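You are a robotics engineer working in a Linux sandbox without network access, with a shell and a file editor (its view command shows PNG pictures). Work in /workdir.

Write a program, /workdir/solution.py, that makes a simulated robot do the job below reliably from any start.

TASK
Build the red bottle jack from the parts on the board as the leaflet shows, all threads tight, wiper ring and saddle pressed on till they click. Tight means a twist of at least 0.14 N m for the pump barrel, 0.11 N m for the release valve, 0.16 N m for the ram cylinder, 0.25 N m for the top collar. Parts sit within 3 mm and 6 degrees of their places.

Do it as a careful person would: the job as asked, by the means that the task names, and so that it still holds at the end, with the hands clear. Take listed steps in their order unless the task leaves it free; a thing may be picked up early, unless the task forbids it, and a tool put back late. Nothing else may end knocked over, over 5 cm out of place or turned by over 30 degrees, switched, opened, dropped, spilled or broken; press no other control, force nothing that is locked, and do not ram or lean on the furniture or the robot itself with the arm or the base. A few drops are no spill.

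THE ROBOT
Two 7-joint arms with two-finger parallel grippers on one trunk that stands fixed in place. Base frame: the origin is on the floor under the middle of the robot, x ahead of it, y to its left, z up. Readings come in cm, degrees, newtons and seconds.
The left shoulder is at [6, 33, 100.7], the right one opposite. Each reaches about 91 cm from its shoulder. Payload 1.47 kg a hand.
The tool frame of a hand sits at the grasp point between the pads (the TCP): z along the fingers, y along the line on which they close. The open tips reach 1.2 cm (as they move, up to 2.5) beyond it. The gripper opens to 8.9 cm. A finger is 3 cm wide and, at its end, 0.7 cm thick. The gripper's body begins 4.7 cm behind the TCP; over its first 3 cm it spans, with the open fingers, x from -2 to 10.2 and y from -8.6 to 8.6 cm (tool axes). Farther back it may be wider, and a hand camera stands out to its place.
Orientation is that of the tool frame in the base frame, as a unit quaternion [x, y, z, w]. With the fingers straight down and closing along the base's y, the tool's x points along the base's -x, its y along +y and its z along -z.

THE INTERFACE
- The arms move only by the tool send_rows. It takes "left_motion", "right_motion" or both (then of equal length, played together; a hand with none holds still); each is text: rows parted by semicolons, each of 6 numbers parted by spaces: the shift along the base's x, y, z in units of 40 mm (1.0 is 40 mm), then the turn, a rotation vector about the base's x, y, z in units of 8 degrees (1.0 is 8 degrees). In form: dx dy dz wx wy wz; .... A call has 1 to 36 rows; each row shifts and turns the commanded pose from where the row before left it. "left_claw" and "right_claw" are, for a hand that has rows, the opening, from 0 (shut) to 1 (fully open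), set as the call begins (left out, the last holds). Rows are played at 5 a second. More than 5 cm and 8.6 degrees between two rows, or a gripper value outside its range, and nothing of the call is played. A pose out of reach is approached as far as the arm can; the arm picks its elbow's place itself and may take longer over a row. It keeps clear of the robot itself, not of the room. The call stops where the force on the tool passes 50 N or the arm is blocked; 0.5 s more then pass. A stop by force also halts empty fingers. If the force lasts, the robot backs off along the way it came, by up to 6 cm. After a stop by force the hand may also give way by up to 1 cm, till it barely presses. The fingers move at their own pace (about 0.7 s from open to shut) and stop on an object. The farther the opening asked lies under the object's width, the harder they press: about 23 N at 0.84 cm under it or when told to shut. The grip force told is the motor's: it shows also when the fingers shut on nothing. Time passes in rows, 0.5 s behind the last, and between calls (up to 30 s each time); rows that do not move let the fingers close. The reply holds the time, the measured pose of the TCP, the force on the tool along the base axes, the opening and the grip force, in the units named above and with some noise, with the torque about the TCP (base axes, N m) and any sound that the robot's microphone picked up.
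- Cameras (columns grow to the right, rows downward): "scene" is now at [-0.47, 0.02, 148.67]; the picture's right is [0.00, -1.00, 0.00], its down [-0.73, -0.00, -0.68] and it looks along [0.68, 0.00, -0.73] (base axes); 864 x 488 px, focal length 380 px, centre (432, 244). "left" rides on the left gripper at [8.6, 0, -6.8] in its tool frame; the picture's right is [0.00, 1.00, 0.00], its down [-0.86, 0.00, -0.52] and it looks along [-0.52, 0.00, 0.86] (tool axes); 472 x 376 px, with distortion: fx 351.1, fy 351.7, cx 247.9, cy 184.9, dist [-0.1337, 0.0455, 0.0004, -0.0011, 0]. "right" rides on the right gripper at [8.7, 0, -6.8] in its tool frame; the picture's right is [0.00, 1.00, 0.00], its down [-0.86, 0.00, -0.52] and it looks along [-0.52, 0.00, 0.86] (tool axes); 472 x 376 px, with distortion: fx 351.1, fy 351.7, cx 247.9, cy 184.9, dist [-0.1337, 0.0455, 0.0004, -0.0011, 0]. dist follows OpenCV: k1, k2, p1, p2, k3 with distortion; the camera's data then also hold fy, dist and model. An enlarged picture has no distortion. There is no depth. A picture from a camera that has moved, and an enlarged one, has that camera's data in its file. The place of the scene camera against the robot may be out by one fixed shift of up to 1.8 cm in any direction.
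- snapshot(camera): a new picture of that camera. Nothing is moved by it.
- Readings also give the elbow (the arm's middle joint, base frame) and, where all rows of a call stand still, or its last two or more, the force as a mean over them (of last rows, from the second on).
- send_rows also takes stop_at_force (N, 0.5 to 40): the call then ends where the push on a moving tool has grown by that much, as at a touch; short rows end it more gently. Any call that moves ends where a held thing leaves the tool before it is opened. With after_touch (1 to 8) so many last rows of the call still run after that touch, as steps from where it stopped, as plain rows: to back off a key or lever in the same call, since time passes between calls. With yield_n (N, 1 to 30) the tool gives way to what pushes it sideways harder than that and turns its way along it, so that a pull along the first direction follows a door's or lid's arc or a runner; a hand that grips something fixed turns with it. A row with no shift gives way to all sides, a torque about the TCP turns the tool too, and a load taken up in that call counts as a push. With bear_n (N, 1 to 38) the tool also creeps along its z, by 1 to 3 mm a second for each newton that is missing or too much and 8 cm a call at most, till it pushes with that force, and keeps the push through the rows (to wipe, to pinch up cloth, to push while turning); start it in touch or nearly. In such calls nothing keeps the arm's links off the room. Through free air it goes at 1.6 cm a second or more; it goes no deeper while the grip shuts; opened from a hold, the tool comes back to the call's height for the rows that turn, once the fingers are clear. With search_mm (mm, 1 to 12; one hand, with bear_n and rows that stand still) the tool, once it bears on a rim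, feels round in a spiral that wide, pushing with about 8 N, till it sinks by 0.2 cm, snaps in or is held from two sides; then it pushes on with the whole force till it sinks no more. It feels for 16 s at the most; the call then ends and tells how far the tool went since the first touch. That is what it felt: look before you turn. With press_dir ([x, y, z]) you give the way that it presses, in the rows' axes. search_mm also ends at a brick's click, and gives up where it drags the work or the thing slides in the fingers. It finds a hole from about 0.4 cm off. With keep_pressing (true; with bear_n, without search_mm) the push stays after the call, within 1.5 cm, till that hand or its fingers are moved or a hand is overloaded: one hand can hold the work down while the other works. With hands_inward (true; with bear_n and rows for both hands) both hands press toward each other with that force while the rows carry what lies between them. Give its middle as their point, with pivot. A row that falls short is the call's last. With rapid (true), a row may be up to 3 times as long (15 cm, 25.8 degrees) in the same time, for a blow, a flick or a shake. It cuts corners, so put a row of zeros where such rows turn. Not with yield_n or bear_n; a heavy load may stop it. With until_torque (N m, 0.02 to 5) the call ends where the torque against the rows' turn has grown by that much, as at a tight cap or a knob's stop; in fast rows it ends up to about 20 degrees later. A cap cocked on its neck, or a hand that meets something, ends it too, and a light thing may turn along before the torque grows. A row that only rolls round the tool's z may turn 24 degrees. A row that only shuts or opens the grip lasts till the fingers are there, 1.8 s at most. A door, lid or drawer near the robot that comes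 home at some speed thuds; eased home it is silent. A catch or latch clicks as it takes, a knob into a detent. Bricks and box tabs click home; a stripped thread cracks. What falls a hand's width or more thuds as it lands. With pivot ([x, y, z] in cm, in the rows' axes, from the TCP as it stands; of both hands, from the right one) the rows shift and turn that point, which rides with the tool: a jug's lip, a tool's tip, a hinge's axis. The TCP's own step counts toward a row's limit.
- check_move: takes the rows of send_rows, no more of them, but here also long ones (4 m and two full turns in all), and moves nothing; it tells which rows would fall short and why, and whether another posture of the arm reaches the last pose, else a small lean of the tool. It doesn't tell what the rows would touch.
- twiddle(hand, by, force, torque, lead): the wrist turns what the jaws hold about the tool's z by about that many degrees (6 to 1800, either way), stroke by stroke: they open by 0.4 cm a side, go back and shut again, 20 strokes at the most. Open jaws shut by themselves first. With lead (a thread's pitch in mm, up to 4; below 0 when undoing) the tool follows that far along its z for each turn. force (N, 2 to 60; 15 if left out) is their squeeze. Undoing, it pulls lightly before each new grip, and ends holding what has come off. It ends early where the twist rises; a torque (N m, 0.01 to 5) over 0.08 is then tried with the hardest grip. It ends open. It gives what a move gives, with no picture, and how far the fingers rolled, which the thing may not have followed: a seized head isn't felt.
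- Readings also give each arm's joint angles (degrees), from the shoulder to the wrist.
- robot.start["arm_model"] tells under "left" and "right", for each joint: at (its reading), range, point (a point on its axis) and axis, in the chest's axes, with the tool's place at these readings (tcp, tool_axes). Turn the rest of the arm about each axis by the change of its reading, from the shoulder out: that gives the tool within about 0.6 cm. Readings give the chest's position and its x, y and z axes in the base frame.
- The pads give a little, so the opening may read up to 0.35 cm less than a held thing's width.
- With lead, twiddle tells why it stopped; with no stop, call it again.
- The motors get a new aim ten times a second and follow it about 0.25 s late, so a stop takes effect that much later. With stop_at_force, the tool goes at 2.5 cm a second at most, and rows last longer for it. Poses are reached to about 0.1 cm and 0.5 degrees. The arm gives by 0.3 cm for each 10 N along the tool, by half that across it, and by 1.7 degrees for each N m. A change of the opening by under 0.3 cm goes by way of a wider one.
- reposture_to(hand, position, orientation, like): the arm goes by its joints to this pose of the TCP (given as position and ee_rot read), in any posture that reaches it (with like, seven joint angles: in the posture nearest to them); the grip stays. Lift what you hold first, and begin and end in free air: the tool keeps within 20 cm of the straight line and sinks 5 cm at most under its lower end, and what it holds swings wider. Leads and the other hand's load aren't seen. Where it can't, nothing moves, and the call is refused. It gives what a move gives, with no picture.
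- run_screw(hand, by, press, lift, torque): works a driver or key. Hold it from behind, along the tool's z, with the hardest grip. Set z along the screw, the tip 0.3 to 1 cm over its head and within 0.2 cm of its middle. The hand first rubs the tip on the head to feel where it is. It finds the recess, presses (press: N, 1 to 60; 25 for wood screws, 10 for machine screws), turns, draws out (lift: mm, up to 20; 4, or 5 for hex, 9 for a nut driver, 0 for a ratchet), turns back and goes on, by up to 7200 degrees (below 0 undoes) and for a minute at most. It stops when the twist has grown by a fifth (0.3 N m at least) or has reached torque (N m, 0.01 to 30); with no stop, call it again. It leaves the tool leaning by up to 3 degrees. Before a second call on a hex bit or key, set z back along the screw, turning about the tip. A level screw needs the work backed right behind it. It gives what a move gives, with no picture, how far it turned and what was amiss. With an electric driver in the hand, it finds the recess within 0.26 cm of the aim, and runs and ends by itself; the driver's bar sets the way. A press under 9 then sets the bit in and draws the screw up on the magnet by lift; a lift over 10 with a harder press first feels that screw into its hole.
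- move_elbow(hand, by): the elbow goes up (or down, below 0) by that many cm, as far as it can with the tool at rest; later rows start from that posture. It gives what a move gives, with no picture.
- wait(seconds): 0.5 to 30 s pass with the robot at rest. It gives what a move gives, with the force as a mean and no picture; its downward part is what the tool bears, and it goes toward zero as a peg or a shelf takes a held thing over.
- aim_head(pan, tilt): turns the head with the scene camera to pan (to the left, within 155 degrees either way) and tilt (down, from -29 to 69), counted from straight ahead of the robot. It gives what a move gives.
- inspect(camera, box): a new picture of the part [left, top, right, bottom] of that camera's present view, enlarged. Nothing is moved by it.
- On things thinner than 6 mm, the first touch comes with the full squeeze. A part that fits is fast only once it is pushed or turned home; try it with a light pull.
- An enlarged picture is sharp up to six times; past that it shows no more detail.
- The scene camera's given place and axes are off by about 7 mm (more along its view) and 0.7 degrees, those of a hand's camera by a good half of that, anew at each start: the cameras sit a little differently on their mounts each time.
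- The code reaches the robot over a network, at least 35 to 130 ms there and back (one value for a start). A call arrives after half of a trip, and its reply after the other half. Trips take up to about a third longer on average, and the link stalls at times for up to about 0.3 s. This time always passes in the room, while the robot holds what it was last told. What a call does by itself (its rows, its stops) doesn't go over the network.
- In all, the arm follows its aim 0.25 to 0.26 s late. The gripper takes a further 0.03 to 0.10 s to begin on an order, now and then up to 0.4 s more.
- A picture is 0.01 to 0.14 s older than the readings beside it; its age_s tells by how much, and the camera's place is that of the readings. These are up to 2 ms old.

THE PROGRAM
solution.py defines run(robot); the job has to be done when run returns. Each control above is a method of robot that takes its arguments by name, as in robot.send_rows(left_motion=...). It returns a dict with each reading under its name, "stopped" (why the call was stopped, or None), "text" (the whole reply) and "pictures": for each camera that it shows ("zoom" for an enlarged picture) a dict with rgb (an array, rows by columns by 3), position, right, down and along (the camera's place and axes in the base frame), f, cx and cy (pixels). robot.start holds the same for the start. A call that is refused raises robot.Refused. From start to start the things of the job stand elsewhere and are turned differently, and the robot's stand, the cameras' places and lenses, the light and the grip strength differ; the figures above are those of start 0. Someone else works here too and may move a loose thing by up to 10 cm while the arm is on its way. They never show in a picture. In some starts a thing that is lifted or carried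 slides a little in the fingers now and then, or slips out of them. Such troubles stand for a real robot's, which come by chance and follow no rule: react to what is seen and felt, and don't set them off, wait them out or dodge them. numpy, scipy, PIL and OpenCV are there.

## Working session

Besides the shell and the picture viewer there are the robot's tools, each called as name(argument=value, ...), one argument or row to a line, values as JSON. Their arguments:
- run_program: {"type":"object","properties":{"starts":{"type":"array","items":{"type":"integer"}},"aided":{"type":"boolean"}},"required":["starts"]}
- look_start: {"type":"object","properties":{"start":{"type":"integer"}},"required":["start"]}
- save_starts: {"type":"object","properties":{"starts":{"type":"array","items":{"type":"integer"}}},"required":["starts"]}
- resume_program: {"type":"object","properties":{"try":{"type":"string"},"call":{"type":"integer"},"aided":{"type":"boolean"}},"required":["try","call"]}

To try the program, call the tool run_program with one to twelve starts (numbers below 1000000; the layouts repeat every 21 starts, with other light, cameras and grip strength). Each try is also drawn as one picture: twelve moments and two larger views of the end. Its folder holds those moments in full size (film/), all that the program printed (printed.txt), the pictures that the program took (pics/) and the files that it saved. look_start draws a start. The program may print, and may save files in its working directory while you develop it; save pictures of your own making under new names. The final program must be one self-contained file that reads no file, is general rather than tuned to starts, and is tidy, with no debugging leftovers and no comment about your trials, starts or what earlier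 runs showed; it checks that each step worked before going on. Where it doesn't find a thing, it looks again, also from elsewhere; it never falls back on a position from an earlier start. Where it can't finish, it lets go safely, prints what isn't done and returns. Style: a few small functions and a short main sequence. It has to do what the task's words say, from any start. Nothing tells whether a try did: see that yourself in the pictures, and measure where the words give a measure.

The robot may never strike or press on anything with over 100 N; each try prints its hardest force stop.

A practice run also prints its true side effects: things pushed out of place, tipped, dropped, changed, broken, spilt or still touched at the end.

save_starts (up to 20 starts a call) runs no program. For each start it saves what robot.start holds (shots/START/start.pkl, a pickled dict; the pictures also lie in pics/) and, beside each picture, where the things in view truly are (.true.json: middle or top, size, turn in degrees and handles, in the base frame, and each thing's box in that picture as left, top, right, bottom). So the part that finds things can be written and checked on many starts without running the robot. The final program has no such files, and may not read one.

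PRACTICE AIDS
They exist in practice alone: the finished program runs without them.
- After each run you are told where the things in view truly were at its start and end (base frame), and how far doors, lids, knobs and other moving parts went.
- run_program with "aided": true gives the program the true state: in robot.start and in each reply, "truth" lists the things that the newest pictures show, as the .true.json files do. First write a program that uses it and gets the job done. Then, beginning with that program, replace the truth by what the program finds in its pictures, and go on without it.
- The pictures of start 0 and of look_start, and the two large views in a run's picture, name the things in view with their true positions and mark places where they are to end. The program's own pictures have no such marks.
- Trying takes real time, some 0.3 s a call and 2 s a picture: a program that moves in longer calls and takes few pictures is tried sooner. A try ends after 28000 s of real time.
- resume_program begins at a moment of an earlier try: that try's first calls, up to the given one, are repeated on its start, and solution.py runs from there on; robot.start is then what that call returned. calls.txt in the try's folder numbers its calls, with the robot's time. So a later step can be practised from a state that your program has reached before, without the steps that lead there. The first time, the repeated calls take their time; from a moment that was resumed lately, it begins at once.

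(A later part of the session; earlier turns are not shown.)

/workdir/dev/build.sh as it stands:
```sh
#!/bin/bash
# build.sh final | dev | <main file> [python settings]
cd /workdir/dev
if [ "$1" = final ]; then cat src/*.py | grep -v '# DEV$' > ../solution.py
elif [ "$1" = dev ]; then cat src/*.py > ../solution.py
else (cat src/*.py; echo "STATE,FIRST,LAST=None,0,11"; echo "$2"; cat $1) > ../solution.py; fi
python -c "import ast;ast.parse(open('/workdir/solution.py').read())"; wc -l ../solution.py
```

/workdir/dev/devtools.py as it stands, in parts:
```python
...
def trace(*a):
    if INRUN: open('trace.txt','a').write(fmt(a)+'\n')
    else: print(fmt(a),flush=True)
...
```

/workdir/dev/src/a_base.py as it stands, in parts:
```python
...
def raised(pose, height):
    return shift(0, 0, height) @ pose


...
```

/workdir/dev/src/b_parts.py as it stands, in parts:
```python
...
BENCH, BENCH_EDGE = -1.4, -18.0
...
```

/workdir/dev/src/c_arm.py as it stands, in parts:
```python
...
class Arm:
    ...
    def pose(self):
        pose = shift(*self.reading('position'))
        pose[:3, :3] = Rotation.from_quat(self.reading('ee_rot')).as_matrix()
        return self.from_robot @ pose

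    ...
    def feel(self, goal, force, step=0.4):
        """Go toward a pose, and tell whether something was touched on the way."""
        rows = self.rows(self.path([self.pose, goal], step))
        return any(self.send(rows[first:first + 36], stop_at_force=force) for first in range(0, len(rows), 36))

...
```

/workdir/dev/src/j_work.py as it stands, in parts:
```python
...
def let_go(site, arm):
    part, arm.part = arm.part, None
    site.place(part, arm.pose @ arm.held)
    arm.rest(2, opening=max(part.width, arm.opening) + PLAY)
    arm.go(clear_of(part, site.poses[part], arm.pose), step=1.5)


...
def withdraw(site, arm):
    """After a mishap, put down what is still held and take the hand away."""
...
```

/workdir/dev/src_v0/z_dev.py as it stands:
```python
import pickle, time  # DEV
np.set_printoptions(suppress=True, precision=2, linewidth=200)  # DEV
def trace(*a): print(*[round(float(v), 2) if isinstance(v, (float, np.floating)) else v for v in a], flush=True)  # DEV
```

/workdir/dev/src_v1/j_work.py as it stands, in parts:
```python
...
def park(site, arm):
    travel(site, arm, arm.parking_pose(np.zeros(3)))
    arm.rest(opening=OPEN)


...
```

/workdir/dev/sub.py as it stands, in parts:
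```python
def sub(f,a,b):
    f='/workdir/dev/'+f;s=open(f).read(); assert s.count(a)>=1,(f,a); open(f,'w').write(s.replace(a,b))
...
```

```bash
cd /workdir/dev; cat src/g_site.py src/h_plan.py
```

```text
# ---------------------------------------------------------------- the workplace

class Site:
    """The robot at the bench, and all that it has seen there."""

    def __init__(self, robot):
        self.robot = robot
        self.arms = [Arm(robot, 'left'), Arm(robot, 'right')]
        self.from_robot = self.base = np.eye(4)
        self.mounts, self.board_colours = {}, {}
        self.finders = {camera: View(camera, picture) for camera, picture in robot.start['pictures'].items()}
        self.lenses = {arm.name: inverse(arm.pose) @ self.finders[arm.name].given for arm in self.arms}
        self.leaflet = [ROOM_FOR_LEAFLET]
        self.poses, self.turned, self.fitted, self.shunned = {}, {}, [], []
        self.clutter = np.full((2, 2, 2), 9.0)

    def reframe(self, origin, views=()):
        """Count all poses from a new origin."""
        change = inverse(origin)
        for member in (self, *self.arms):
            member.from_robot = change @ member.from_robot
        for view in views:
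            view.pose, view.blockers = change @ view.pose, [solid.at(change) for solid in view.blockers]

    def place(self, part, pose):
        self.poses[part] = part.reversed(pose) if part.reversible and pose[2, 2] < 0 else pose

    def seat(self, part, height):
        """A part's pose over its seat. A wing that is put in like this ends up along the base when it is tight."""
        return self.base @ shift(0, part.y, height) @ turn(z=86)

    def is_over_seat(self, part, pose):
        return length((pose - self.seat(part, 0))[:2, 3]) < 0.35 and angle_between(pose[:3, 2], UP) < 6

    def is_engaged(self, part, pose):
        """Whether a part is so far in that it only needs turning or pressing."""
        return bool(part.twist or part.clicks) and self.is_over_seat(part, pose) and pose[2, 3] < part.heights.free + 0.35

    def solids(self, without=None):
        parts = [solid for part, pose in self.poses.items() if part is not without for solid in part.solids(pose)]
        return [BENCH_TOP, BOARD, *VICE, *self.leaflet, *HOLDERS, *[solid.at(self.base) for solid in BASE], *parts]

    def clearance(self, centres, radii, arm, without):
        """The free room round spheres that ride with an arm. Loose clutter may be brushed."""
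        solids = self.solids(without) + [BACK_OF_BENCH] + [solid.grown(3) for solid in self.other(arm).solids()]
        room = np.empty(centres.shape[:-1])
        for chosen, far in ((radii < 1.2, 3.0), (radii >= 1.2, 9.0)):
            room[:, chosen] = distance(solids, centres[:, chosen], far)
        cells = np.moveaxis((centres - FIELD[0]) / CELL, -1, 0)
        loose = ndimage.map_coordinates(self.clutter, cells, order=0, cval=9.0) - radii
        return np.minimum(room - radii, np.maximum(loose, 0.2 + 0.2 * loose))

    def other(self, arm):
        return self.arms[arm is self.arms[0]]

    def snapshot(self, camera):
        return self.view(camera, self.robot.snapshot(camera=camera))

    def view(self, camera, reply):
        view = View(camera, *reply['pictures'].values())
        view.pose = self.from_robot @ view.given @ self.mounts.get(camera, np.eye(4))
        view.blockers = [solid for arm in self.arms for solid in arm.solids() if solid.distance(view.eye) > 1]
        view.board_colour = self.board_colours.get(camera)
        return view

    def close_ups(self, points, cameras=('scene', 'left', 'right'), margin=1.5):
        """Enlarged pictures of some points, by each camera that has them in view."""
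        self.finders['scene'].pose = self.from_robot @ self.finders['scene'].given
        for arm in self.arms:
            self.finders[arm.name].pose = arm.pose @ self.lenses[arm.name]
        views = []
        for finder in map(self.finders.get, cameras):
            pixels, size = finder.pixels(points), finder.rgb.shape[1::-1]
            border = margin * finder.focal[0] / length(points.mean(0) - finder.eye) + 8
            box = np.clip([pixels.min(0) - border, pixels.max(0) + border], 0, size).astype(int)
            if finder.shows(points).mean() > 0.1:
                views.append(self.view(finder.camera, self.robot.inspect(camera=finder.camera, box=box.ravel().tolist())))
        return views

    def map_clutter(self, views):
        """Note how far each point is from the unknown things that lie round the board."""
        heights = relief(views)
        known = distance([solid for solid in self.solids() if solid is not BENCH_TOP], GROUND + heights[..., None] * UP) < 0.9
        known |= (BOARD.distance(GROUND.reshape(-1, 3)).reshape(heights.shape) < 0.5) | (GROUND[..., 0] < BENCH_EDGE + 1)
        heights = ndimage.grey_erosion(np.where(known, BENCH, heights), 3)
        filled = (heights[..., None] > np.arange(*FIELD[:, 2], CELL)) & (heights[..., None] > BENCH + 0.3)
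        self.clutter = CELL * (ndimage.distance_transform_edt(~filled) - ndimage.distance_transform_edt(filled))
        self.heights = heights  # DEV


# ---------------------------------------------------------------- planning

PLAY = 0.9
SPIN = 15
SPINS = turn(z=np.arange(0, 360, SPIN))
DETOUR = 3.0
Move = namedtuple('Move', 'cost part arm grip start goal final')


@cache
def grips(part):
    """Ways to hold a part, as tool poses in its frame, and a cost for how little of it the pads then hold."""
    tip, middle, half = tip_reach(part.width), part.handle.pose[2, 3], part.handle.half[2]
    on_pad = np.array([(-1.25, 0.25), (-1.05, 0.45), (-0.65, 0.25), (0, 0.25), (0.65, 0.25), (1.25, 0.15), (1.25, 0.35), (1.25, 0.7), (1.25, 1.3)])
    depths = [depth for depth in (0.35, 0.55, 0.8, 1.2, 1.8, 2.6, 4, 6) if 0.25 * half < depth < 2 * half]
    side, pitch, spot, depth = grid((-1, 1), np.r_[0:60:10, 60:181:15, 80, 85], range(len(on_pad)), depths)
    poses = shift(0, 0, middle + half - depth) @ turn(y=side * pitch) @ FINGERS_DOWN
    poses = poses @ shift(-side * on_pad[spot, 0], 0, on_pad[spot, 1] - tip)
    heights = middle + np.linspace(-half, half, 41)
    x, _, z = np.moveaxis(carry(inverse(poses), heights[:, None] * UP), -1, 0)
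    pressed = ramp(np.minimum(1.5 - np.abs(x), 2 - np.abs(z - tip + 2)), 0, 0.3)
    held = 2 * half * pressed.mean(1)
    balls = hand_balls(part.width)
    room = distance(part.pieces, carry(poses, balls[:, :3]), 6.0) - balls[:, 3] + np.where(balls[:, 2] > -6, 0.02, -0.4)
    good = (held > 0.25) & (room.min(1) > 0)
    return poses[good], (0.8 / (held + 1e-9) + 0.1 * np.abs(on_pad[spot, 0]))[good]


def tightness(site, arm, poses, balls, without=None):
    """For each tool pose, the room that the arm wants over the room that it has: at 1 it gets tight."""
    wrist, elbow = arm.posture(poses)[:2]
    forearm = np.linspace(wrist, elbow, 6, axis=1)
    radii = np.r_[balls[:, 3], [5.5] * 6]
    wanted = np.r_[0.15 + 0.045 * length(balls[:, [0, 2]] - [0, 2.5]), [2.0] * 6]
    room = site.clearance(np.hstack([carry(poses, balls[:, :3]), forearm]), radii, arm, without)
    return (wanted / np.maximum(room, 1e-3)).max(1)


def awkwardness(site, arm, part, poses, lift=3.0):
    """The cost of holding a part with the tool at each pose and lifting it; infinite where that can't be done."""
    lean = angle_between(poses[..., :3, 2], -UP)
    cost = np.where(lean < 105, (lean / 65) ** 2, np.inf)
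    for height in (0, lift):
        cost[cost < np.inf] += arm.strain(raised(poses[cost < np.inf], height)) / 2
    balls = hand_balls(part.width, PLAY)
    extremes = carry(poses[cost < np.inf], balls[:16:5, :3])
    cost[cost < np.inf] += np.where(distance(site.solids(part), extremes, 0.1).min(1) > 0.05, 0, np.inf)
    tight = tightness(site, arm, poses[cost < np.inf], balls, part)
    cost[cost < np.inf] += np.where(tight < 2.5, tight ** 2 + tight, np.inf)
    for failed in site.shunned:
        cost += 3 * (np.abs((poses - failed) * [1, 1, 1, 0.15]).max((-1, -2)) < 0.45)
    return cost


def best_strokes(part, cost):
    """From a grip's cost at each spin: the cost of the best stroke through each, and how far it goes on and back."""
    on, back = (np.maximum.accumulate([np.roll(cost, way * step, -1) for step in range(15)]) for way in (1, -1))
    spans = [(a, b) for a in range(2, 15) for b in range(15 - a) if part.round or (a + b) * SPIN == 180]
    total = np.array([1.5 * np.maximum(on[a], back[b]) + 13 / (a + b) + 3 / a - 1.2 for a, b in spans])
    return total.min(0), SPIN * np.array(spans)[total.argmin(0)]


class Station:
    """A place for a part: for each arm and grip, the cost of holding it there and its pose with the best spin."""

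    def __init__(self, site, part, pose, seat=False, wanted=True):
        self.site, self.part, self.seat = site, part, seat
        tools, loose = grips(part)
        poses = np.vstack([raised(pose, drop) @ SPINS for drop in (part.drops if seat else [0])])
        if part.reversible and abs(pose[2, 2]) < 0.7:
            poses = np.vstack([poses, part.reversed(poses)])
        lift = part.heights.clear + 0.6 - pose[2, 3] if seat else 3.0
        costs = np.full((len(site.arms), len(tools), len(poses)), np.inf)
        for arm, cost, chosen in zip(site.arms, costs, np.broadcast_to(wanted, costs.shape[:2])):
            cost[chosen] = awkwardness(site, arm, part, poses @ tools[chosen, None], lift)
        if seat and part.twist:
            costs = best_strokes(part, costs)[0]
        if seat:
            costs += 2 * (poses[:, 2, 3] - pose[2, 3])
        if not part.round:
            costs[..., np.arange(0, 360, SPIN) % 180 > 0] = np.inf
        lever = np.abs(carry(tools, [UP])[:, 0, 2] - part.height / 2) * length(pose[:2, 2])
        self.cost, self.poses = costs.min(-1) + loose / 2 + (lever / 2.5) ** 2, poses[costs.argmin(-1)]

    def move_to(self, goal):
        total = self.cost + goal.cost
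        arm, grip = np.unravel_index(total.argmin(), total.shape)
        return Move(total[arm, grip], self.part, self.site.arms[arm], grips(self.part)[0][grip],
                    self.poses[arm, grip], goal.poses[arm, grip], goal.seat)


def rests(site, part):
    """Poses in which the part could be put down on free spots of the board, to be gripped anew."""
    others = site.solids(part)
    around = [solid for solid in others if solid not in (BOARD, BENCH_TOP)]
    x, y = grid(np.arange(-10, 3.5), np.arange(-25, 26))
    for turned in [np.eye(4), *turn(z=np.arange(0, 180 if part.reversible else 360, 45)) @ turn(y=90)]:
        turned = turned @ shift(0, 0, -part.height / 2)
        poses = shift(x, y, -carry(turned, part.skin)[:, 2].min()) @ turned
        skin = carry(poses, part.skin)
        room = np.minimum(distance(around, skin, 5.0), 1.5 - (np.abs(BOARD.local(skin)) - BOARD.half)[..., :2].max(-1)).min(1)
        for area in (y < -12, abs(y) <= 12, y > 12):
            if (room * area).max() > 1.6:
                yield poses[np.argmax(room * area)]


def easiest_rest(site, arm):
    """Where to put the held part down, with the grip as it is."""
    poses = np.reshape([rest @ SPINS for rest in rests(site, arm.part)], (-1, 4, 4))
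    cost = awkwardness(site, arm, arm.part, poses @ inverse(arm.held))
    if not np.isfinite(cost).any():
        raise Trouble(f'there is no room to put the {arm.part.name} down')
    return poses[cost.argmin()]


def way_to_seat(site, part):
    """The cheapest way to bring a part to its seat, with up to two new grips, as (-cost, its first move)."""
    pose = site.poses[part]
    if site.is_engaged(part, pose):
        start = seat = Station(site, part, pose, seat=True)
    else:
        start = Station(site, part, pose)
        seat = Station(site, part, site.seat(part, part.heights.seated if part.twist else part.heights.free), seat=True)
    direct = start.move_to(seat)
    options = [(-direct.cost, direct)]
    if direct.cost > start.cost.min() + seat.cost.min() + DETOUR + 1:
        wanted = (start.cost < np.inf) | (seat.cost < np.inf)
        stations = [Station(site, part, rest, wanted=wanted) for rest in rests(site, part)]
        last = [DETOUR + station.move_to(seat).cost for station in stations]
        for station, at_once in zip(stations, last):
            move = start.move_to(station)
            later = min(DETOUR + station.move_to(other).cost + cost for other, cost in zip(stations, last))
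            options.append((-move.cost - min(at_once, later), move))
    way_to_seat.last = start.cost.min(), seat.cost.min(), direct.cost  # DEV
    return best(options)


def plan(site, part):
    """The next move toward fitting a part; where another loose part is in the way, that is first set aside."""
    options = [way_to_seat(site, part)]
    plan.last = way_to_seat.last  # DEV
    busy = np.array([part.middle(site.poses[part]), site.seat(part, 0)[:3, 3]])
    for other, pose in site.poses.items():
        if options[0][0] < -16 and other not in (part, *site.fitted) and length(busy - pose[:3, 3]).min() < 16:
            cleared = copy.copy(site)
            cleared.poses = {kept: site.poses[kept] for kept in site.poses if kept is not other}
            score, start = way_to_seat(cleared, part)[0], Station(site, other, pose)
            for rest in rests(site, other):
                if rest[2, 2] > 0.9 and length(busy - rest[:3, 3]).min() > 13:
                    move = start.move_to(Station(site, other, rest))
                    options.append((score - move.cost - DETOUR, move))
    score, move = best(options)
    if score == -np.inf:
        raise Trouble(f'there is no room to take the {part.name} and fit it')
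    return move


def risk(site, arm, poses):
    """A cost for the length of a way, for what it passes closely and for how it strains the arm."""
    tight = tightness(site, arm, poses, hand_balls(round(arm.opening, 1)) + [0, 0, 0, 1]).clip(max=50)
    if arm.part:
        load = carry(poses @ arm.held, arm.part.skin)
        tight += 0.7 / site.clearance(load, np.zeros(load.shape[1]), arm, None).min(1).clip(0.014)
    return np.sum((tight - 0.3).clip(0) + 0.2 * arm.strain(poses).clip(max=20) + 0.04)


def route(site, arm, goal):
    """Poses from here to the goal: up as far as is needed, across, and down. A far leaning tool may cross upright."""
    ways, leans = [], [lean_to(-pose[:3, 2]) for pose in (arm.pose, goal)]
    for height in max(arm.pose[2, 3], goal[2, 3]) + np.array([-40, -22, -15, -8, -3, 0, 2, 4, 7, 11, 16, 22]):
        first, last = (raised(pose, max(0, height - pose[2, 3])) for pose in (arm.pose, goal))
        righted = [shift(*pose[:3, 3]) @ turn(*-0.7 * lean) @ shift(*-pose[:3, 3]) @ pose
                   for pose, lean in zip((first, last), leans) if length(lean) > 42]
        for stops in [[], righted][:1 + bool(righted)]:
            poses = arm.within_reach(arm.path([arm.pose, first, *stops, last, goal]))
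            ways.append(np.array([arm.pose, *poses[1:-1], goal]))
    if min(risk(site, arm, poses) for poses in ways) > 25: trace('  ROUTE', min(risk(site, arm, poses) for poses in ways))  # DEV
    return min(ways, key=partial(risk, site, arm))


def travel(site, arm, goal):
    poses = route(site, arm, goal)
    if not arm.can_follow(poses):
        raise Trouble(f'the {arm.name} arm finds no way to its goal')
    arm.follow(poses)


def park(site, arm):
    """Take an empty hand to its parking pose, and untwist the arm if it has got into an odd posture."""
    goal = arm.parking_pose(np.zeros(3))
    try:
        travel(site, arm, goal)
    except Trouble:
        trace('PARK TROUBLE', DEV['calls'])  # DEV
        arm.feel(arm.within_reach(raised(arm.pose, max(0, 32 - arm.pose[2, 3]))), 10, 0.5)
        arm.reposture(goal)
    if arm.parked_joints is None:
        arm.parked_joints = arm.reading('joint angles')
    if np.abs(arm.reading('joint angles') - arm.parked_joints).max() > 75:
        arm.reposture(goal)
    arm.rest(opening=OPEN)
```

```bash
cd /workdir/dev; cat src/i_look.py src/j_work.py src/z_dev.py
```

```text
# ---------------------------------------------------------------- looking

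TOUR = ((-7, 27, -110, 0), (8, 26, -40, 12), (-5, 27, 10, 25), (4, 25, 80, 12),
        (-8, 16, 140, 0), (6, 9, 50, 20), (-6, 8, -20, 28), (2, 6, -100, 8))
SURE, LIKELY = 0.85, 0.68
EASIEST_FIRST = [PARTS[number] for number in (6, 8, 7, 9, 3, 5, 4, 0, 10, 2, 1)]


def face_board(site):
    """Take the hands out of the head's view, find the board and turn the head to it."""
    head = site.finders['scene']
    for arm in site.arms:
        arm.go(raised(arm.pose, max(0, arm.shoulder[2] + 18 - arm.pose[2, 3])), arm.parking_pose(head.eye + 90 * head.pose[:3, 2]))
    pan, tilt = site.robot.start['head pan, tilt']
    for aside in (0, 30, -30, 70, -70):
        site.robot.aim_head(pan=pan + aside, tilt=tilt)
        head = site.snapshot('scene')
        board = find_board(head)
        if board is not None:
            way = carry(board, [[-2, 0, 0]])[0] - head.eye
            site.robot.aim_head(pan=float(heading(way)), tilt=float(angle_between(way, UP) - 90))
            site.finders['scene'] = View('scene', site.robot.snapshot(camera='scene')['pictures']['scene'])
            site.reframe(board)
            return
    raise Trouble('the board is not in sight')


def point_camera(site, arm, target, roll, least_lean, least_reach):
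    """Aim a hand's camera at a point from high above the work; tell whether the arm could."""
    bearing = heading(target - arm.shoulder)
    lean, reach = grid(np.arange(least_lean, 60, 3), np.arange(least_reach, 56, 2))
    poses = viewing_pose(target, np.outer(lean, carry(turn(z=bearing), [[0, -1, 0]])), bearing + roll, reach)
    poses = poses[(poses[:, 2, 3] > 20) & (arm.strain(poses) < 0.3)]
    poses = poses[tightness(site, arm, poses, hand_balls(OPEN) + [0, 0, 0, 2]) < 1]
    for pose in poses[:1]:
        way = route(site, arm, pose)
        if arm.can_follow(way):
            arm.follow(way)
            arm.rest()
            return True
    trace('  no vantage', arm.name, target, roll, len(poses))  # DEV
    return False


def tour(site):
    """Pictures of the whole work area from many sides."""
    views = []
    for arm in site.arms:
        park(site, arm)
    for y, cameras in ((22, ['scene']), (-22, ['scene']), (0, ['scene', 'left', 'right'])):
        views += site.close_ups(np.transpose(grid((-18, 17), (y - 17, y + 17), (BENCH, 4))), cameras, margin=0)
    near = [arm for arm in site.arms if length(arm.shoulder[:2]) < 84]
    for side in (1, -1):
        arm = max(near or site.arms, key=lambda arm: arm.side * side)
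        for x, y, roll, lean in TOUR:
            if point_camera(site, arm, np.array([x, y * side, 0]), roll * side, lean, 38):
                views.append(site.snapshot(arm.name))
        park(site, arm)
    return views


def look_around(site, points):
    """Enlarged pictures of some points from above, by the nearer hand, from three sides."""
    middle, views = points.mean(0), []
    arm = min(site.arms, key=lambda arm: length(arm.shoulder - middle))
    for roll, lean in ((-100, 10), (0, 15), (100, 10)):
        if point_camera(site, arm, middle, roll, lean, 26):
            views += site.close_ups(points, [arm.name])
    park(site, arm)
    return views


def take_bearings(site, views):
    """From the first tour: the cameras' true mounts, the board's exact pose and colour, and the leaflet's place."""
    site.mounts = calibrate(views)
    for view in views:
        view.pose = view.pose @ site.mounts[view.camera]
    share, board = best(fit([*BASE, BOARD], shift(*depth * unit(views[0].eye)), views, [], (1.5, 1, 0.7, 0.5, 0.3, 0.2), 1, UPRIGHT)
                        for depth in range(-10, 7, 2))
    if share < 0.45:
        raise Trouble('the base of the jack is not in sight')
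    site.reframe(fit([*BASE, *HOLDERS, BOARD], board, views, [], (0.3, 0.2, 0.2, 0.1, 0.1, 0.1), 0.5, UPRIGHT)[1], views)
    trace('board', share, board[:3, 3], 'ERR', (site.from_robot @ true_board(start_number()))[:3, 3], len(views))  # DEV
    top = np.transpose(grid(np.arange(-12, 6, 1.5), np.arange(-27, 28, 1.5), 0))
    for camera in site.mounts:
        colours = np.vstack([sample(view.rgb, view.pixels(top[view.shows(top)])) for view in views if view.camera == camera])
        site.board_colours[camera] = np.log(np.median(colours, axis=0) + 12).astype('f4')
    for view in views:
        view.board_colour = site.board_colours[view.camera]
    share, leaflet = best(fit(LEAFLET, shift(x, y), views, [], (2, 2, 1, 0.5, 0.3, 0.2), 1, LEVEL)
                          for x in (-4, -1) for y in range(50, 61, 3))
    trace('leaflet', share, leaflet[:2, 3])  # DEV
    if share > 0.4:
        site.leaflet = [solid.at(leaflet) for solid in LEAFLET]


def examine(site, part, guesses):
    """Look closely at a place where the part may be, from more sides if in doubt; gives the best (score, pose)."""
    points, others = carry(guesses[0], part.skin), site.solids(part)
    views = site.close_ups(points)
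    score, pose = best(refine(part, guess, views, others) for guess in guesses)
    note('examine', part, pose, views, score)  # DEV
    if score < SURE or abs(pose[2, 2]) < 0.999:
        views += look_around(site, points)
        score, pose = best(refine(part, guess, views, others) for guess in [*guesses, *pose @ shift(0, 0, (-0.3, 0, 0.3)), part.reversed(pose)])
        note('around', part, pose, views, score)  # DEV
    return score, pose


def find_parts(site, views):
    """Find all the loose parts anew in the pictures of a tour, and map what else lies about."""
    site.poses = {part: pose for part, pose in site.poses.items() if part in site.fitted}
    volume, places = colour_volume(views), resting_places(VICE + site.leaflet)
    matches = {}
    for part in EASIEST_FIRST:
        if part not in site.fitted:
            matches[part] = list(distinct(part, search(part, views, volume, places, site.solids())))
            site.place(part, matches[part][0])
    for part, poses in matches.items():
        seen = []
        while poses and len(seen) < 3 and not any(score > SURE for score, _ in seen):
            near = [length(part.middle(pose) - part.middle(poses[0])) < 1.5 for pose in poses]
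            seen.append(examine(site, part, list(itertools.compress(poses, near))))
            poses = list(itertools.compress(poses, np.logical_not(near)))
        site.place(part, best(seen)[1])
    site.map_clutter(views)


def is_still_there(site, part):
    """Look again at a loose part, and note any small shift."""
    views = site.close_ups(carry(site.poses[part], part.skin))
    score, pose = refine(part, site.poses[part], views, site.solids(part))
    note('still', part, pose, views, score)  # DEV
    if score > LIKELY and length(carry(pose, part.ends) - carry(site.poses[part], part.ends)).max() < 0.25:
        return True
    score, pose = examine(site, part, [site.poses[part]])
    if score > LIKELY:
        site.place(part, pose)
    return score > LIKELY


def locate(site, part):
    """Make sure of a part's place; if it has gone from there, search the bench."""
    for _ in range(3):
        if part in site.poses and (site.is_engaged(part, site.poses[part]) or is_still_there(site, part)):
            return
        print(f'Looking for the {part.name}.')
        find_parts(site, tour(site))
    raise Trouble(f'the {part.name} is nowhere to be seen')


def is_seated(site, part):
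    """Look at a part that was let go at its seat: note where it is now, and tell whether it is home."""
    left_at, home = site.poses[part], site.seat(part, part.heights.seated)
    home = swung(home, home[:3, 3], heading((left_at @ inverse(home))[:3, 0]))
    guesses = raised(home, np.arange(0, max(left_at[2, 3] - home[2, 3], 0) + 0.7, 0.3))
    points, others, views = carry(home, part.skin), site.solids(part), []
    for look, freedom in ((site.close_ups, UPRIGHT), (partial(look_around, site), np.eye(6))):
        views += look(points)
        score, pose = best(match(part, guess, views, others, (0.2, 0.15, 0.1), freedom, doubt=2) for guess in guesses)
        note('seated', part, pose, views, score, (pose - home)[:3, 3])  # DEV
        if score > LIKELY and length(carry(pose - home, part.ends))[1] < 0.25:
            site.place(part, home)
            return True
    site.place(part, pose)
    if score < LIKELY:
        del site.poses[part]
    return False


# ---------------------------------------------------------------- handling the parts

DOWNWARD = [0, 0, -1]
SHORTEST_THREAD = 900


def clear_of(part, pose, tool):
    """The tool pose, drawn up between its own pads till they are above the part."""
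    away = unit(UP - tool[2, 1] * tool[:3, 1])
    depth = (carry(pose, part.skin) @ away).max() - (carry(tool, hand_balls(part.width)[:8, :3]) @ away).min()
    return shift(*away * (depth + 1.2)) @ tool


def take(site, move):
    """Grip a part, after a last look at it from just above."""
    part, arm, tip = move.part, move.arm, (0, 0, tip_reach(move.part.width))
    arm.rest(opening=part.width + PLAY)
    travel(site, arm, clear_of(part, move.start, move.start @ move.grip))
    arm.rest()
    pose = move.start
    if not site.is_engaged(part, pose):
        views = site.close_ups(carry(pose, part.skin))
        score, pose = match(part, pose, views, site.solids(part), (0.3, 0.2, 0.15, 0.1, 0.1), LEVEL)
        note('take', part, pose, views, score, (pose - move.start)[:3, 3])  # DEV
        if score < 0.55 or length(part.middle(pose) - part.middle(move.start)) > 0.4:
            raise Trouble(f'the {part.name} is no longer where it was')
    pose = shift(*part.middle(pose) - part.middle(move.start)) @ move.start
    goal = pose @ move.grip
    if arm.settle(clear_of(part, pose, goal), tip, 0.1) or arm.feel(goal, 5, 0.3) or arm.settle(goal, tip):
        trace('  touched', (arm.pose - goal)[:3, 3], arm.force)  # DEV
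        if length((arm.pose - goal)[:3, 3]) > 0.2:
            raise Trouble(f'the fingers met something beside the {part.name}')
    arm.rest(opening=0)
    trace('  shut', arm.opening, arm.force, arm.reading('finger_force'))  # DEV
    if not holds(arm, part):
        arm.rest(2, opening=max(part.width, arm.opening) + PLAY)
        raise Trouble(f'the fingers did not close on the {part.name}')
    del site.poses[part]
    arm.part, arm.held, arm.sounds = part, inverse(move.grip), []


def holds(arm, part):
    return abs(arm.opening - part.width + 0.1) < 0.35


def check_grip(arm, part):
    if not holds(arm, part):
        raise Trouble(f'the {part.name} is not in the fingers as it should be')


def let_go(site, arm):
    part, arm.part = arm.part, None
    site.place(part, arm.pose @ arm.held)
    arm.rest(2, opening=max(part.width, arm.opening) + PLAY)
    arm.go(clear_of(part, site.poses[part], arm.pose), step=1.5)


def measure_grip(site, arm):
    """See how the part sits between the pads: it may have slid or swung."""
    arm.rest()
    check_grip(arm, arm.part)
    part, tool, others = arm.part, arm.pose, site.solids()
    freedom = np.array([np.r_[tool[:3, 0], 0, 0, 0], np.r_[tool[:3, 2], 0, 0, 0], np.r_[0, 0, 0, tool[:3, 1]]])
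    views = site.close_ups(carry(tool @ arm.held, part.skin))
    share, pose = best(fit(part.pieces, guess, views, others, (0.4, 0.3, 0.2, 0.1, 0.1), part.spacing, freedom[:2])
                       for guess in tool @ shift(*grid((0, -0.7, 0.7), 0, (0, -0.7, 0.7))) @ arm.held)
    swung_share, swung_pose = fit(part.pieces, pose, views, others, (0.5, 0.4, 0.3, 0.2, 0.1, 0.1), part.spacing, freedom)
    share, pose = best([(share, pose), (swung_share - 0.06, swung_pose)])
    change = inverse(tool) @ pose  # DEV
    note('held', part, pose, views, share, swung_share, (change - arm.held)[:3, 3], rotation_vector(inverse(tool) @ swung_pose @ inverse(arm.held))[1])  # DEV
    if share > 0.3 and length(carry(pose - tool @ arm.held, part.skin)).max() > 0.2:
        arm.held = inverse(tool) @ pose


def bring(site, arm, pose):
    """Carry the held part to a pose in free air, and measure the grip there."""
    travel(site, arm, pose @ inverse(arm.held))
    measure_grip(site, arm)


def put_down(site, arm, pose):
    bring(site, arm, raised(pose, 2))
    if not arm.feel(raised(pose @ inverse(arm.held), 0.5), 4, 0.3):
        arm.feel(raised(pose @ inverse(arm.held), -0.3), 2.5, 0.08)
    trace('  put', (arm.pose @ arm.held - pose)[:3, 3], arm.force, true(site, arm.part))  # DEV


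def insert(site, arm, goal):
    """Bring the held part over its seat and lower it in, feeling its way past each rim."""
    part, heights, bottom = arm.part, arm.part.heights, max(goal[2, 3], arm.part.heights.free)

    def tool_at(height):
        return raised(goal, max(height, bottom) - goal[2, 3]) @ inverse(arm.held)

    bring(site, arm, raised(goal, heights.clear + 1.5 - goal[2, 3]))
    if awkwardness(site, arm, part, tool_at(bottom + 0.15)[None], 0)[0] == np.inf:
        raise Trouble(f'the {part.name} has slid too far in the fingers')
    for rim in sorted({heights.clear, heights.entry}, reverse=True):
        touched = (arm.feel(tool_at(rim + 0.3), 4, 0.3) or arm.settle(tool_at(rim + 0.3), arm.held[:3, 3], 0.05)
                   or arm.feel(tool_at(rim - 0.5), 3, 0.1))
        trace('  entered', touched, arm.foot, arm.force)  # DEV
        if touched and arm.foot[2] > rim - 0.2:
            arm.rest(10, bear_n=6, press_dir=DOWNWARD, search_mm=3)
            trace('  searched', arm.foot, arm.force, extra(arm.reply))  # DEV
        check_grip(arm, part)
        if arm.foot[2] > max(rim - 0.1, bottom + 0.3):
            raise Trouble(f'the {part.name} does not go in')
    if arm.foot[2] > bottom + 0.15 and arm.feel(tool_at(bottom), 6, 0.25) and arm.foot[2] > bottom + 0.3:
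        arm.rest(10, bear_n=8, press_dir=DOWNWARD, search_mm=2)
        trace('  pushed', arm.foot, arm.force, extra(arm.reply))  # DEV
    trace('  lowered', arm.foot, arm.force, true(site, part))  # DEV


def arc(pose, centre, angle, step=8):
    return swung(pose, centre, np.linspace(0, angle, 2 + int(abs(angle) / step)))


def turned_since(start, pose):
    """How far a pose is turned clockwise from the start of a stroke."""
    return wrap(heading((start @ inverse(pose))[:3, 0]) - 110) + 110


def twist(arm, centre):
    """The torque with which the work resists a clockwise turn about an upright axis, as a mean of some readings."""
    readings = []
    for _ in range(5):
        arm.rest(2)
        readings.append(arm.reading('torque')[2] + np.cross(arm.pose[:3, 3] - centre, arm.force)[2] / 100)
    return np.mean(readings)


def tighten(arm, centre):
    """Turn on in small steps, and tell whether the twist rises well past what is asked."""
    twists = []
    while len(twists) < 8 and max(twists, default=0) < arm.part.twist + 0.07:
        arm.send(arm.rows(arc(arm.pose, centre, -3 if arm.part.round else -1.5, 2)))
        twists.append(twist(arm, centre))
    trace('   tighten', np.array(twists), arm.force)  # DEV
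    return max(twists) > arm.part.twist + 0.07 or np.mean(sorted(twists)[-3:]) > arm.part.twist + 0.025


def turn_back(arm, centre, start):
    """Open the fingers, swing back to the start of a stroke, and grip again."""
    part, start = arm.part, raised(start, arm.pose[2, 3] - start[2, 3])
    lift = 0.3 if part.round else 2.2
    arm.rest(opening=part.width + PLAY)
    way = arc(raised(arm.pose, lift), centre, turned_since(start, arm.pose))
    if arm.send(arm.rows(np.vstack([[arm.pose], way]))) or arm.settle(raised(start, lift), within=0.1) or arm.settle(start):
        raise Trouble(f'the hand met something beside the {part.name}')
    arm.rest(opening=0)
    check_grip(arm, part)


def screw(site, arm):
    """Turn the held part down its thread, stroke by stroke, till it is tight."""
    part, centre = arm.part, site.seat(arm.part, 0)[:3, 3]
    centred = shift(*(centre - arm.foot)[:2]) @ arm.pose
    lowest = raised(swung(centred, centre, np.arange(0, 360, SPIN)), part.heights.seated - arm.foot[2])
    on, back = best_strokes(part, awkwardness(site, arm, part, lowest, 0.5).clip(max=20))[1][0]
    for stroke in [on] + [on + back] * (2000 // (on + back)):
        before = arm.pose
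        stopped = arm.send(arm.rows(arc(before, centre, -stroke)), bear_n=6, press_dir=DOWNWARD, until_torque=part.twist)
        site.turned[part] += turned_since(before, arm.pose)
        trace('  stroke', stroke, site.turned[part], bool(stopped), arm.foot, arm.opening, arm.force, true(site, part) if stopped or stroke == on else '')  # DEV
        if stopped and tighten(arm, centre):
            if site.turned[part] > SHORTEST_THREAD:
                return
            site.shunned.append(arm.pose)
            raise Trouble(f'the {part.name} binds before the end of its thread')
        turn_back(arm, centre, swung(centred, centre, back))
    raise Trouble(f'the {part.name} does not get tight')


def has_clicked(arm):
    """Whether a catch was heard to take, and not to spring open again."""
    return [sound for sound in ['pop', *arm.sounds] if sound in ('snap', 'click', 'pop')][-1] != 'pop'


def press(arm):
    for force in (8, 12, 16, 20):
        if not has_clicked(arm):
            arm.rest(8, bear_n=force, press_dir=DOWNWARD)
            trace('  press', force, arm.foot, arm.force, extra(arm.reply))  # DEV


def lift(site, arm):
    """Raise the held part out of its holder or its seat."""
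    deep = site.is_over_seat(arm.part, arm.pose @ arm.held) * (arm.part.heights.clear - arm.foot[2])
    if arm.feel(raised(arm.pose, max(2.6, deep + 0.6)), 10, 0.5):
        raise Trouble(f'the {arm.part.name} does not come up')


def carry_out(site, move):
    """Take a part, and fit it or put it down as planned."""
    part, arm = move.part, move.arm
    trace(part.name, arm.name, 'pitch', np.degrees(np.arctan2(-move.grip[0, 2], -move.grip[2, 2])), move.cost, move.final, 't', DEV['t'], 'call', DEV['calls'])  # DEV
    take(site, move)
    if not site.is_engaged(part, move.start):
        site.turned[part] = 0
        lift(site, arm)
        (insert if move.final else put_down)(site, arm, move.goal)
    if move.final and part.twist:
        screw(site, arm)
    if move.final and part.clicks:
        press(arm)
    let_go(site, arm)
    park(site, arm)


def withdraw(site, arm):
    """After a mishap, put down what is still held and take the hand away."""
    arm.rest(2)
    if arm.part and arm.opening < 0.25:
        print(f'The {arm.part.name} slipped out of the fingers.')
        arm.part = None
    if not arm.part:
        arm.feel(arm.within_reach(raised(arm.pose, 4)), 10, 0.5)
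    elif not site.is_engaged(arm.part, arm.pose @ arm.held):
        lift(site, arm)
        put_down(site, arm, easiest_rest(site, arm))
    if arm.part:
        let_go(site, arm)
    park(site, arm)


def install(site, part):
    """Fit one part, and go on trying till it is seen to be home."""
    for _ in range(10):
        locate(site, part)
        move, finished = plan(site, part), False
        try:
            carry_out(site, move)
            finished = move.final and (has_clicked(move.arm) or not part.clicks)
        except (Trouble, site.robot.Refused) as trouble:
            print(f'Trying again, as {trouble}.')
            trace('TROUBLE', trouble, 'call', DEV['calls'])  # DEV
            site.shunned.append((move.goal if move.arm.part else move.start) @ move.grip)
            withdraw(site, move.arm)
        if move.part is not part:
            locate(site, move.part)
        elif finished and is_seated(site, part):
            site.fitted.append(part)
            print(f'The {part.name} is fitted.')
            return
    raise Trouble(f'the {part.name} could not be fitted')


def run(robot):
    robot = Spy(robot)  # DEV
    site = Site(robot)
    DEV['site'] = site  # DEV
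    try:
        face_board(site)
        views = tour(site)
        take_bearings(site, views)
        find_parts(site, views)
        del views
        for part in PARTS:
            save_state(site, PARTS.index(part))  # DEV
            install(site, part)
    except (Trouble, robot.Refused) as trouble:
        print(f'Stopped, as {trouble}. Not fitted:', ', '.join(part.name for part in PARTS if part not in site.fitted))
    trace('END', DEV['t'], len(site.fitted), usage())  # DEV


exec(open('/workdir/dev/devtools.py').read())  # DEV
```

```bash
cd /workdir/dev; cat devtools.py sub.py ovl.py; ls ../runs | tail -20; df -h /workdir | tail -1; free -m; nproc
```

```text
import pickle, time, os, re, sys, traceback
np.set_printoptions(suppress=True, precision=2, linewidth=200)
BASES={0:(57,4),5:(57,4),1:(62,-1),17:(62,-1),2:(62,9),7:(62,9),3:(67,-11),4:(67,-11),16:(67,-11),6:(67,-1),8:(62,-6),9:(67,4),12:(67,4),19:(67,4),10:(62,4),13:(62,4),15:(62,4),11:(57,-1),14:(62,-11),20:(67,9),18:(48.08,53.74)}
def true_board(s): return shift(*BASES[s%21],87.4)@turn(z=45*(s%21==18))
INRUN='_start' in os.path.basename(os.getcwd())
DEV={'truth':{},'calls':0,'n':0,'site':None,'t':0}
def fmt(a): return ' '.join(re.sub(r'\s+',' ',str(round(float(v),2) if isinstance(v,(float,np.floating)) else v)) for v in a)
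def trace(*a):
    if INRUN: open('trace.txt','a').write(fmt(a)+'\n')
    else: print(fmt(a),flush=True)
def extra(r): return [l[:200] for l in r['text'].split('\n') if not l.startswith(('left_','right_','time','chest','head pan','left joints','right joints','stops so far'))]
class Spy:
    def __init__(s,robot): s.r=robot;s.start=robot.start;s.Refused=robot.Refused
    def __getattr__(s,n):
        def call(**k):
            DEV['calls']+=1;short={a:(f"{v.count(';')+1}r" if a.endswith('motion') else v) for a,v in k.items()}
            try: r=getattr(s.r,n)(**k)
            except s.Refused as e:
                open('log.txt','a').write(f"{DEV['calls']} {n} {short} REFUSED {e}\n");raise
            if 'truth' in r and r.get('pictures'): DEV['truth'].update({t['name']:dict(t,call=DEV['calls']) for t in r['truth']})
            h='left' if 'left_motion' in k or k.get('hand')=='left' else 'right';DEV['t']=r.get('time',DEV['t'])
            more=[r.get(f'{h}_{w}') for w in('position','wrist_force','torque','gripper_width','joint angles')] if f'{h}_position' in r else ''
            open('log.txt','a').write(f"{DEV['calls']} t{DEV['t']} {n} {short} {more} {extra(r) if n not in('inspect','snapshot') else ''}\n")
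            if 'sound' in r['text'] or 'heard' in r['text']: trace('  SOUND',DEV['calls'],extra(r))
            return r
        return call
def truth_of(part):
    t=DEV['truth'].get(part.name)
    if not t or t['call']<DEV['calls']-3: return None
    return carry(DEV['site'].from_robot,[t['centre']])[0],t['tilt'],t['yaw']
def true(site,part):
    if not DEV['truth']: return ''
    site.robot.snapshot(camera='scene');t=truth_of(part)
    if t is None:
        site.robot.snapshot(camera='left');site.robot.snapshot(camera='right');t=truth_of(part)
    return 'TRUE none' if t is None else fmt(['TRUE',t[0]-[0,0,part.height/2],t[1],t[2]])
def overlay(views,pieces,pose,others=(),size=300):
    c=carry(pose,[np.mean([p.pose[:3,3] for p in pieces],0)])[0];zs=[p.pose[2,3]+k*p.half[2] for p in pieces for k in(-1,1)];half=max(np.ptp(zs)/2,*[p.size.max() for p in pieces])*1.1+1.1;c=carry(pose,[[0,0,(max(zs)+min(zs))/2]])[0];out=[]
    for v in views:
        q=v.pixels(c);k=half*v.focal[0]/length(v.eye-c);src=cv2.GaussianBlur(v.rgb,(0,0),.8*k/size) if k>size*.8 else v.rgb
        M=np.array([[2*k/size,0,q[0]-k],[0,2*k/size,q[1]-k]]);im=cv2.warpAffine(src,M,(size,size),flags=cv2.INTER_CUBIC|cv2.WARP_INVERSE_MAP)
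        P,_=visible_edges(pieces,pose,v,others,half/14)
        for u in (v.pixels(carry(pose,P))-q+k)*size/2/k: cv2.circle(im,tuple(int(x) for x in (u*8).clip(-1e5,1e5)),7,(0,255,0),-1,cv2.LINE_AA,3)
        out.append(im)
    return out
def note(tag,part,pose,views,*more):
    DEV['n']+=1;t=truth_of(part)
    trace(f"  #{DEV['n']} {tag}",''.join(v.camera[0] for v in views),*more,'tilt',angle_between(pose[:3,2],UP),*(['ERR',part.middle(pose)-t[0],t[1]] if t else []))
    if INRUN and views:
        os.makedirs('ov',exist_ok=True);site=DEV['site'];out=overlay(views,part.pieces,pose,site.solids(part))
        im=np.hstack((out+[0*out[0]]*3)[:max(3,min(len(out),6))]);cv2.putText(im,f"{DEV['n']} {tag}",(4,14),0,.5,(255,255,0),1)
        cv2.imwrite(f"ov/{DEV['n']:03}_{tag}.jpg",im[...,::-1])
        light=[]
        for v in views:
            d={k:x for k,x in v.__dict__.items() if k not in('tones','colours','unblocked','rgb','blockers')}
            d['jpg']=cv2.imencode('.jpg',v.rgb,[cv2.IMWRITE_JPEG_QUALITY,95])[1];d['blockers']=[b.__dict__ for b in v.blockers];light.append(d)
        pickle.dump(dict(part=part.name,pose=pose,views=light,others=[b.__dict__ for b in site.solids(part)],truth=t,arms=[(a.pose,a.opening,a.held if a.part else None) for a in site.arms],old=site.poses.get(part),base=site.base),open(f"ov/{DEV['n']:03}_{tag}.pkl",'wb'))
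import resource
def usage(): r=resource.getrusage(resource.RUSAGE_SELF);return f'cpu {r.ru_utime+r.ru_stime:.0f}s rss {r.ru_maxrss//1024}MB'
def start_number(): return int(os.getcwd().split('_start')[1])
KEEP=('from_robot','base','mounts','board_colours','clutter')
def save_state(site,k):
    d={a:getattr(site,a) for a in KEEP};d['clutter']=d['clutter'].astype('f2');d['leaflet']=[b.__dict__ for b in site.leaflet];d['poses']=[site.poses.get(p) for p in PARTS]
    if k and os.path.exists('state0.pkl'): d['clutter']=os.path.abspath('state0.pkl')
    pickle.dump(d,open(f'state{k}.pkl','wb'));trace('STATE',k,'call',DEV['calls'],'t',DEV['t'],usage())
def solid_from(d):
    b=Solid.__new__(Solid);b.__dict__.update(d);return b
def load_state(site,f):
    d=pickle.load(open(f,'rb'))
    if isinstance(d['clutter'],str): d['clutter']=pickle.load(open(d['clutter'],'rb'))['clutter']
    for a in KEEP: setattr(site,a,d[a])
    site.clutter=site.clutter.astype('f4');site.leaflet=[solid_from(b) for b in d['leaflet']]
    for p,q in zip(PARTS,d['poses']): site.poses[p]=q
    site.fitted=PARTS[:int(re.findall(r'\d+',f)[-1])] if 'runs' in f else []
    for a in site.arms: a.from_robot=site.from_robot
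def sub(f,a,b):
    f='/workdir/dev/'+f;s=open(f).read(); assert s.count(a)>=1,(f,a); open(f,'w').write(s.replace(a,b))
def subdef(f,name,new):
    import re
    f='/workdir/dev/'+f;s=open(f).read();m=re.search(r'^( *)def '+name+r'\(.*?\n(?=\n*(?:(?!\1 )\S|\1\S|\Z))',s,re.S|re.M);assert m,name
    open(f,'w').write(s[:m.start()]+new.strip('\n')+'\n'+s[m.end():] if new.strip() else s[:m.start()]+s[m.end():].lstrip('\n'))
from off import *
def loadov(f):
    d=pickle.load(open(f,'rb'));views=[]
    for v in d['views']:
        w=View.__new__(View);w.__dict__.update(v);w.rgb=cv2.imdecode(v['jpg'],1);w.blockers=[solid_from(b) for b in v['blockers']];views.append(w)
    d['views']=views;d['others']=[solid_from(b) for b in d['others']];d['part']=PN[d['part']];return d
def ov(run,n): return loadov(glob.glob(f'/workdir/runs/{run}/ov/{n:03}_*.pkl')[0])
011_start17
011_start18
011_start19
011_start20
012_start11
012_start20
013_start11
013_start20
014_start11
015_start11
016_start13
016_start16
016_start18
016_start2
016_start3
016_start8
017_start0
018_start1
018_start11
018_start14
/dev/vda        252G  3.4G   78G   5% /
               total        used        free      shared  buff/cache   available
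Mem:            3984         346        3636          13         229        3638
Swap:              0           0           0
2
```

```bash
cd /workdir/dev; cat > t.py <<'EOF'
from sub import *
sub('src/j_work.py', '''def run(robot):
''', '''def give_up(site):
    """Put down whatever is still held, and take the hands away as well as that goes."""
    for arm in site.arms:
        with contextlib.suppress(Trouble, site.robot.Refused):
            if arm.part:
                withdraw(site, arm)
        with contextlib.suppress(Trouble, site.robot.Refused):
            if arm.part:
                arm.feel(raised(arm.pose, BENCH - arm.pose[2, 3]), 3)
                let_go(site, arm)
            if site.mounts:
                park(site, arm)


def run(robot):
''')
sub('src/j_work.py', '''if part not in site.fitted))
    trace('END\'''', '''if part not in site.fitted))
        give_up(site)
    trace('END\'''')
EOF
python t.py; ./build.sh dev
```

```text
1618 ../solution.py
```

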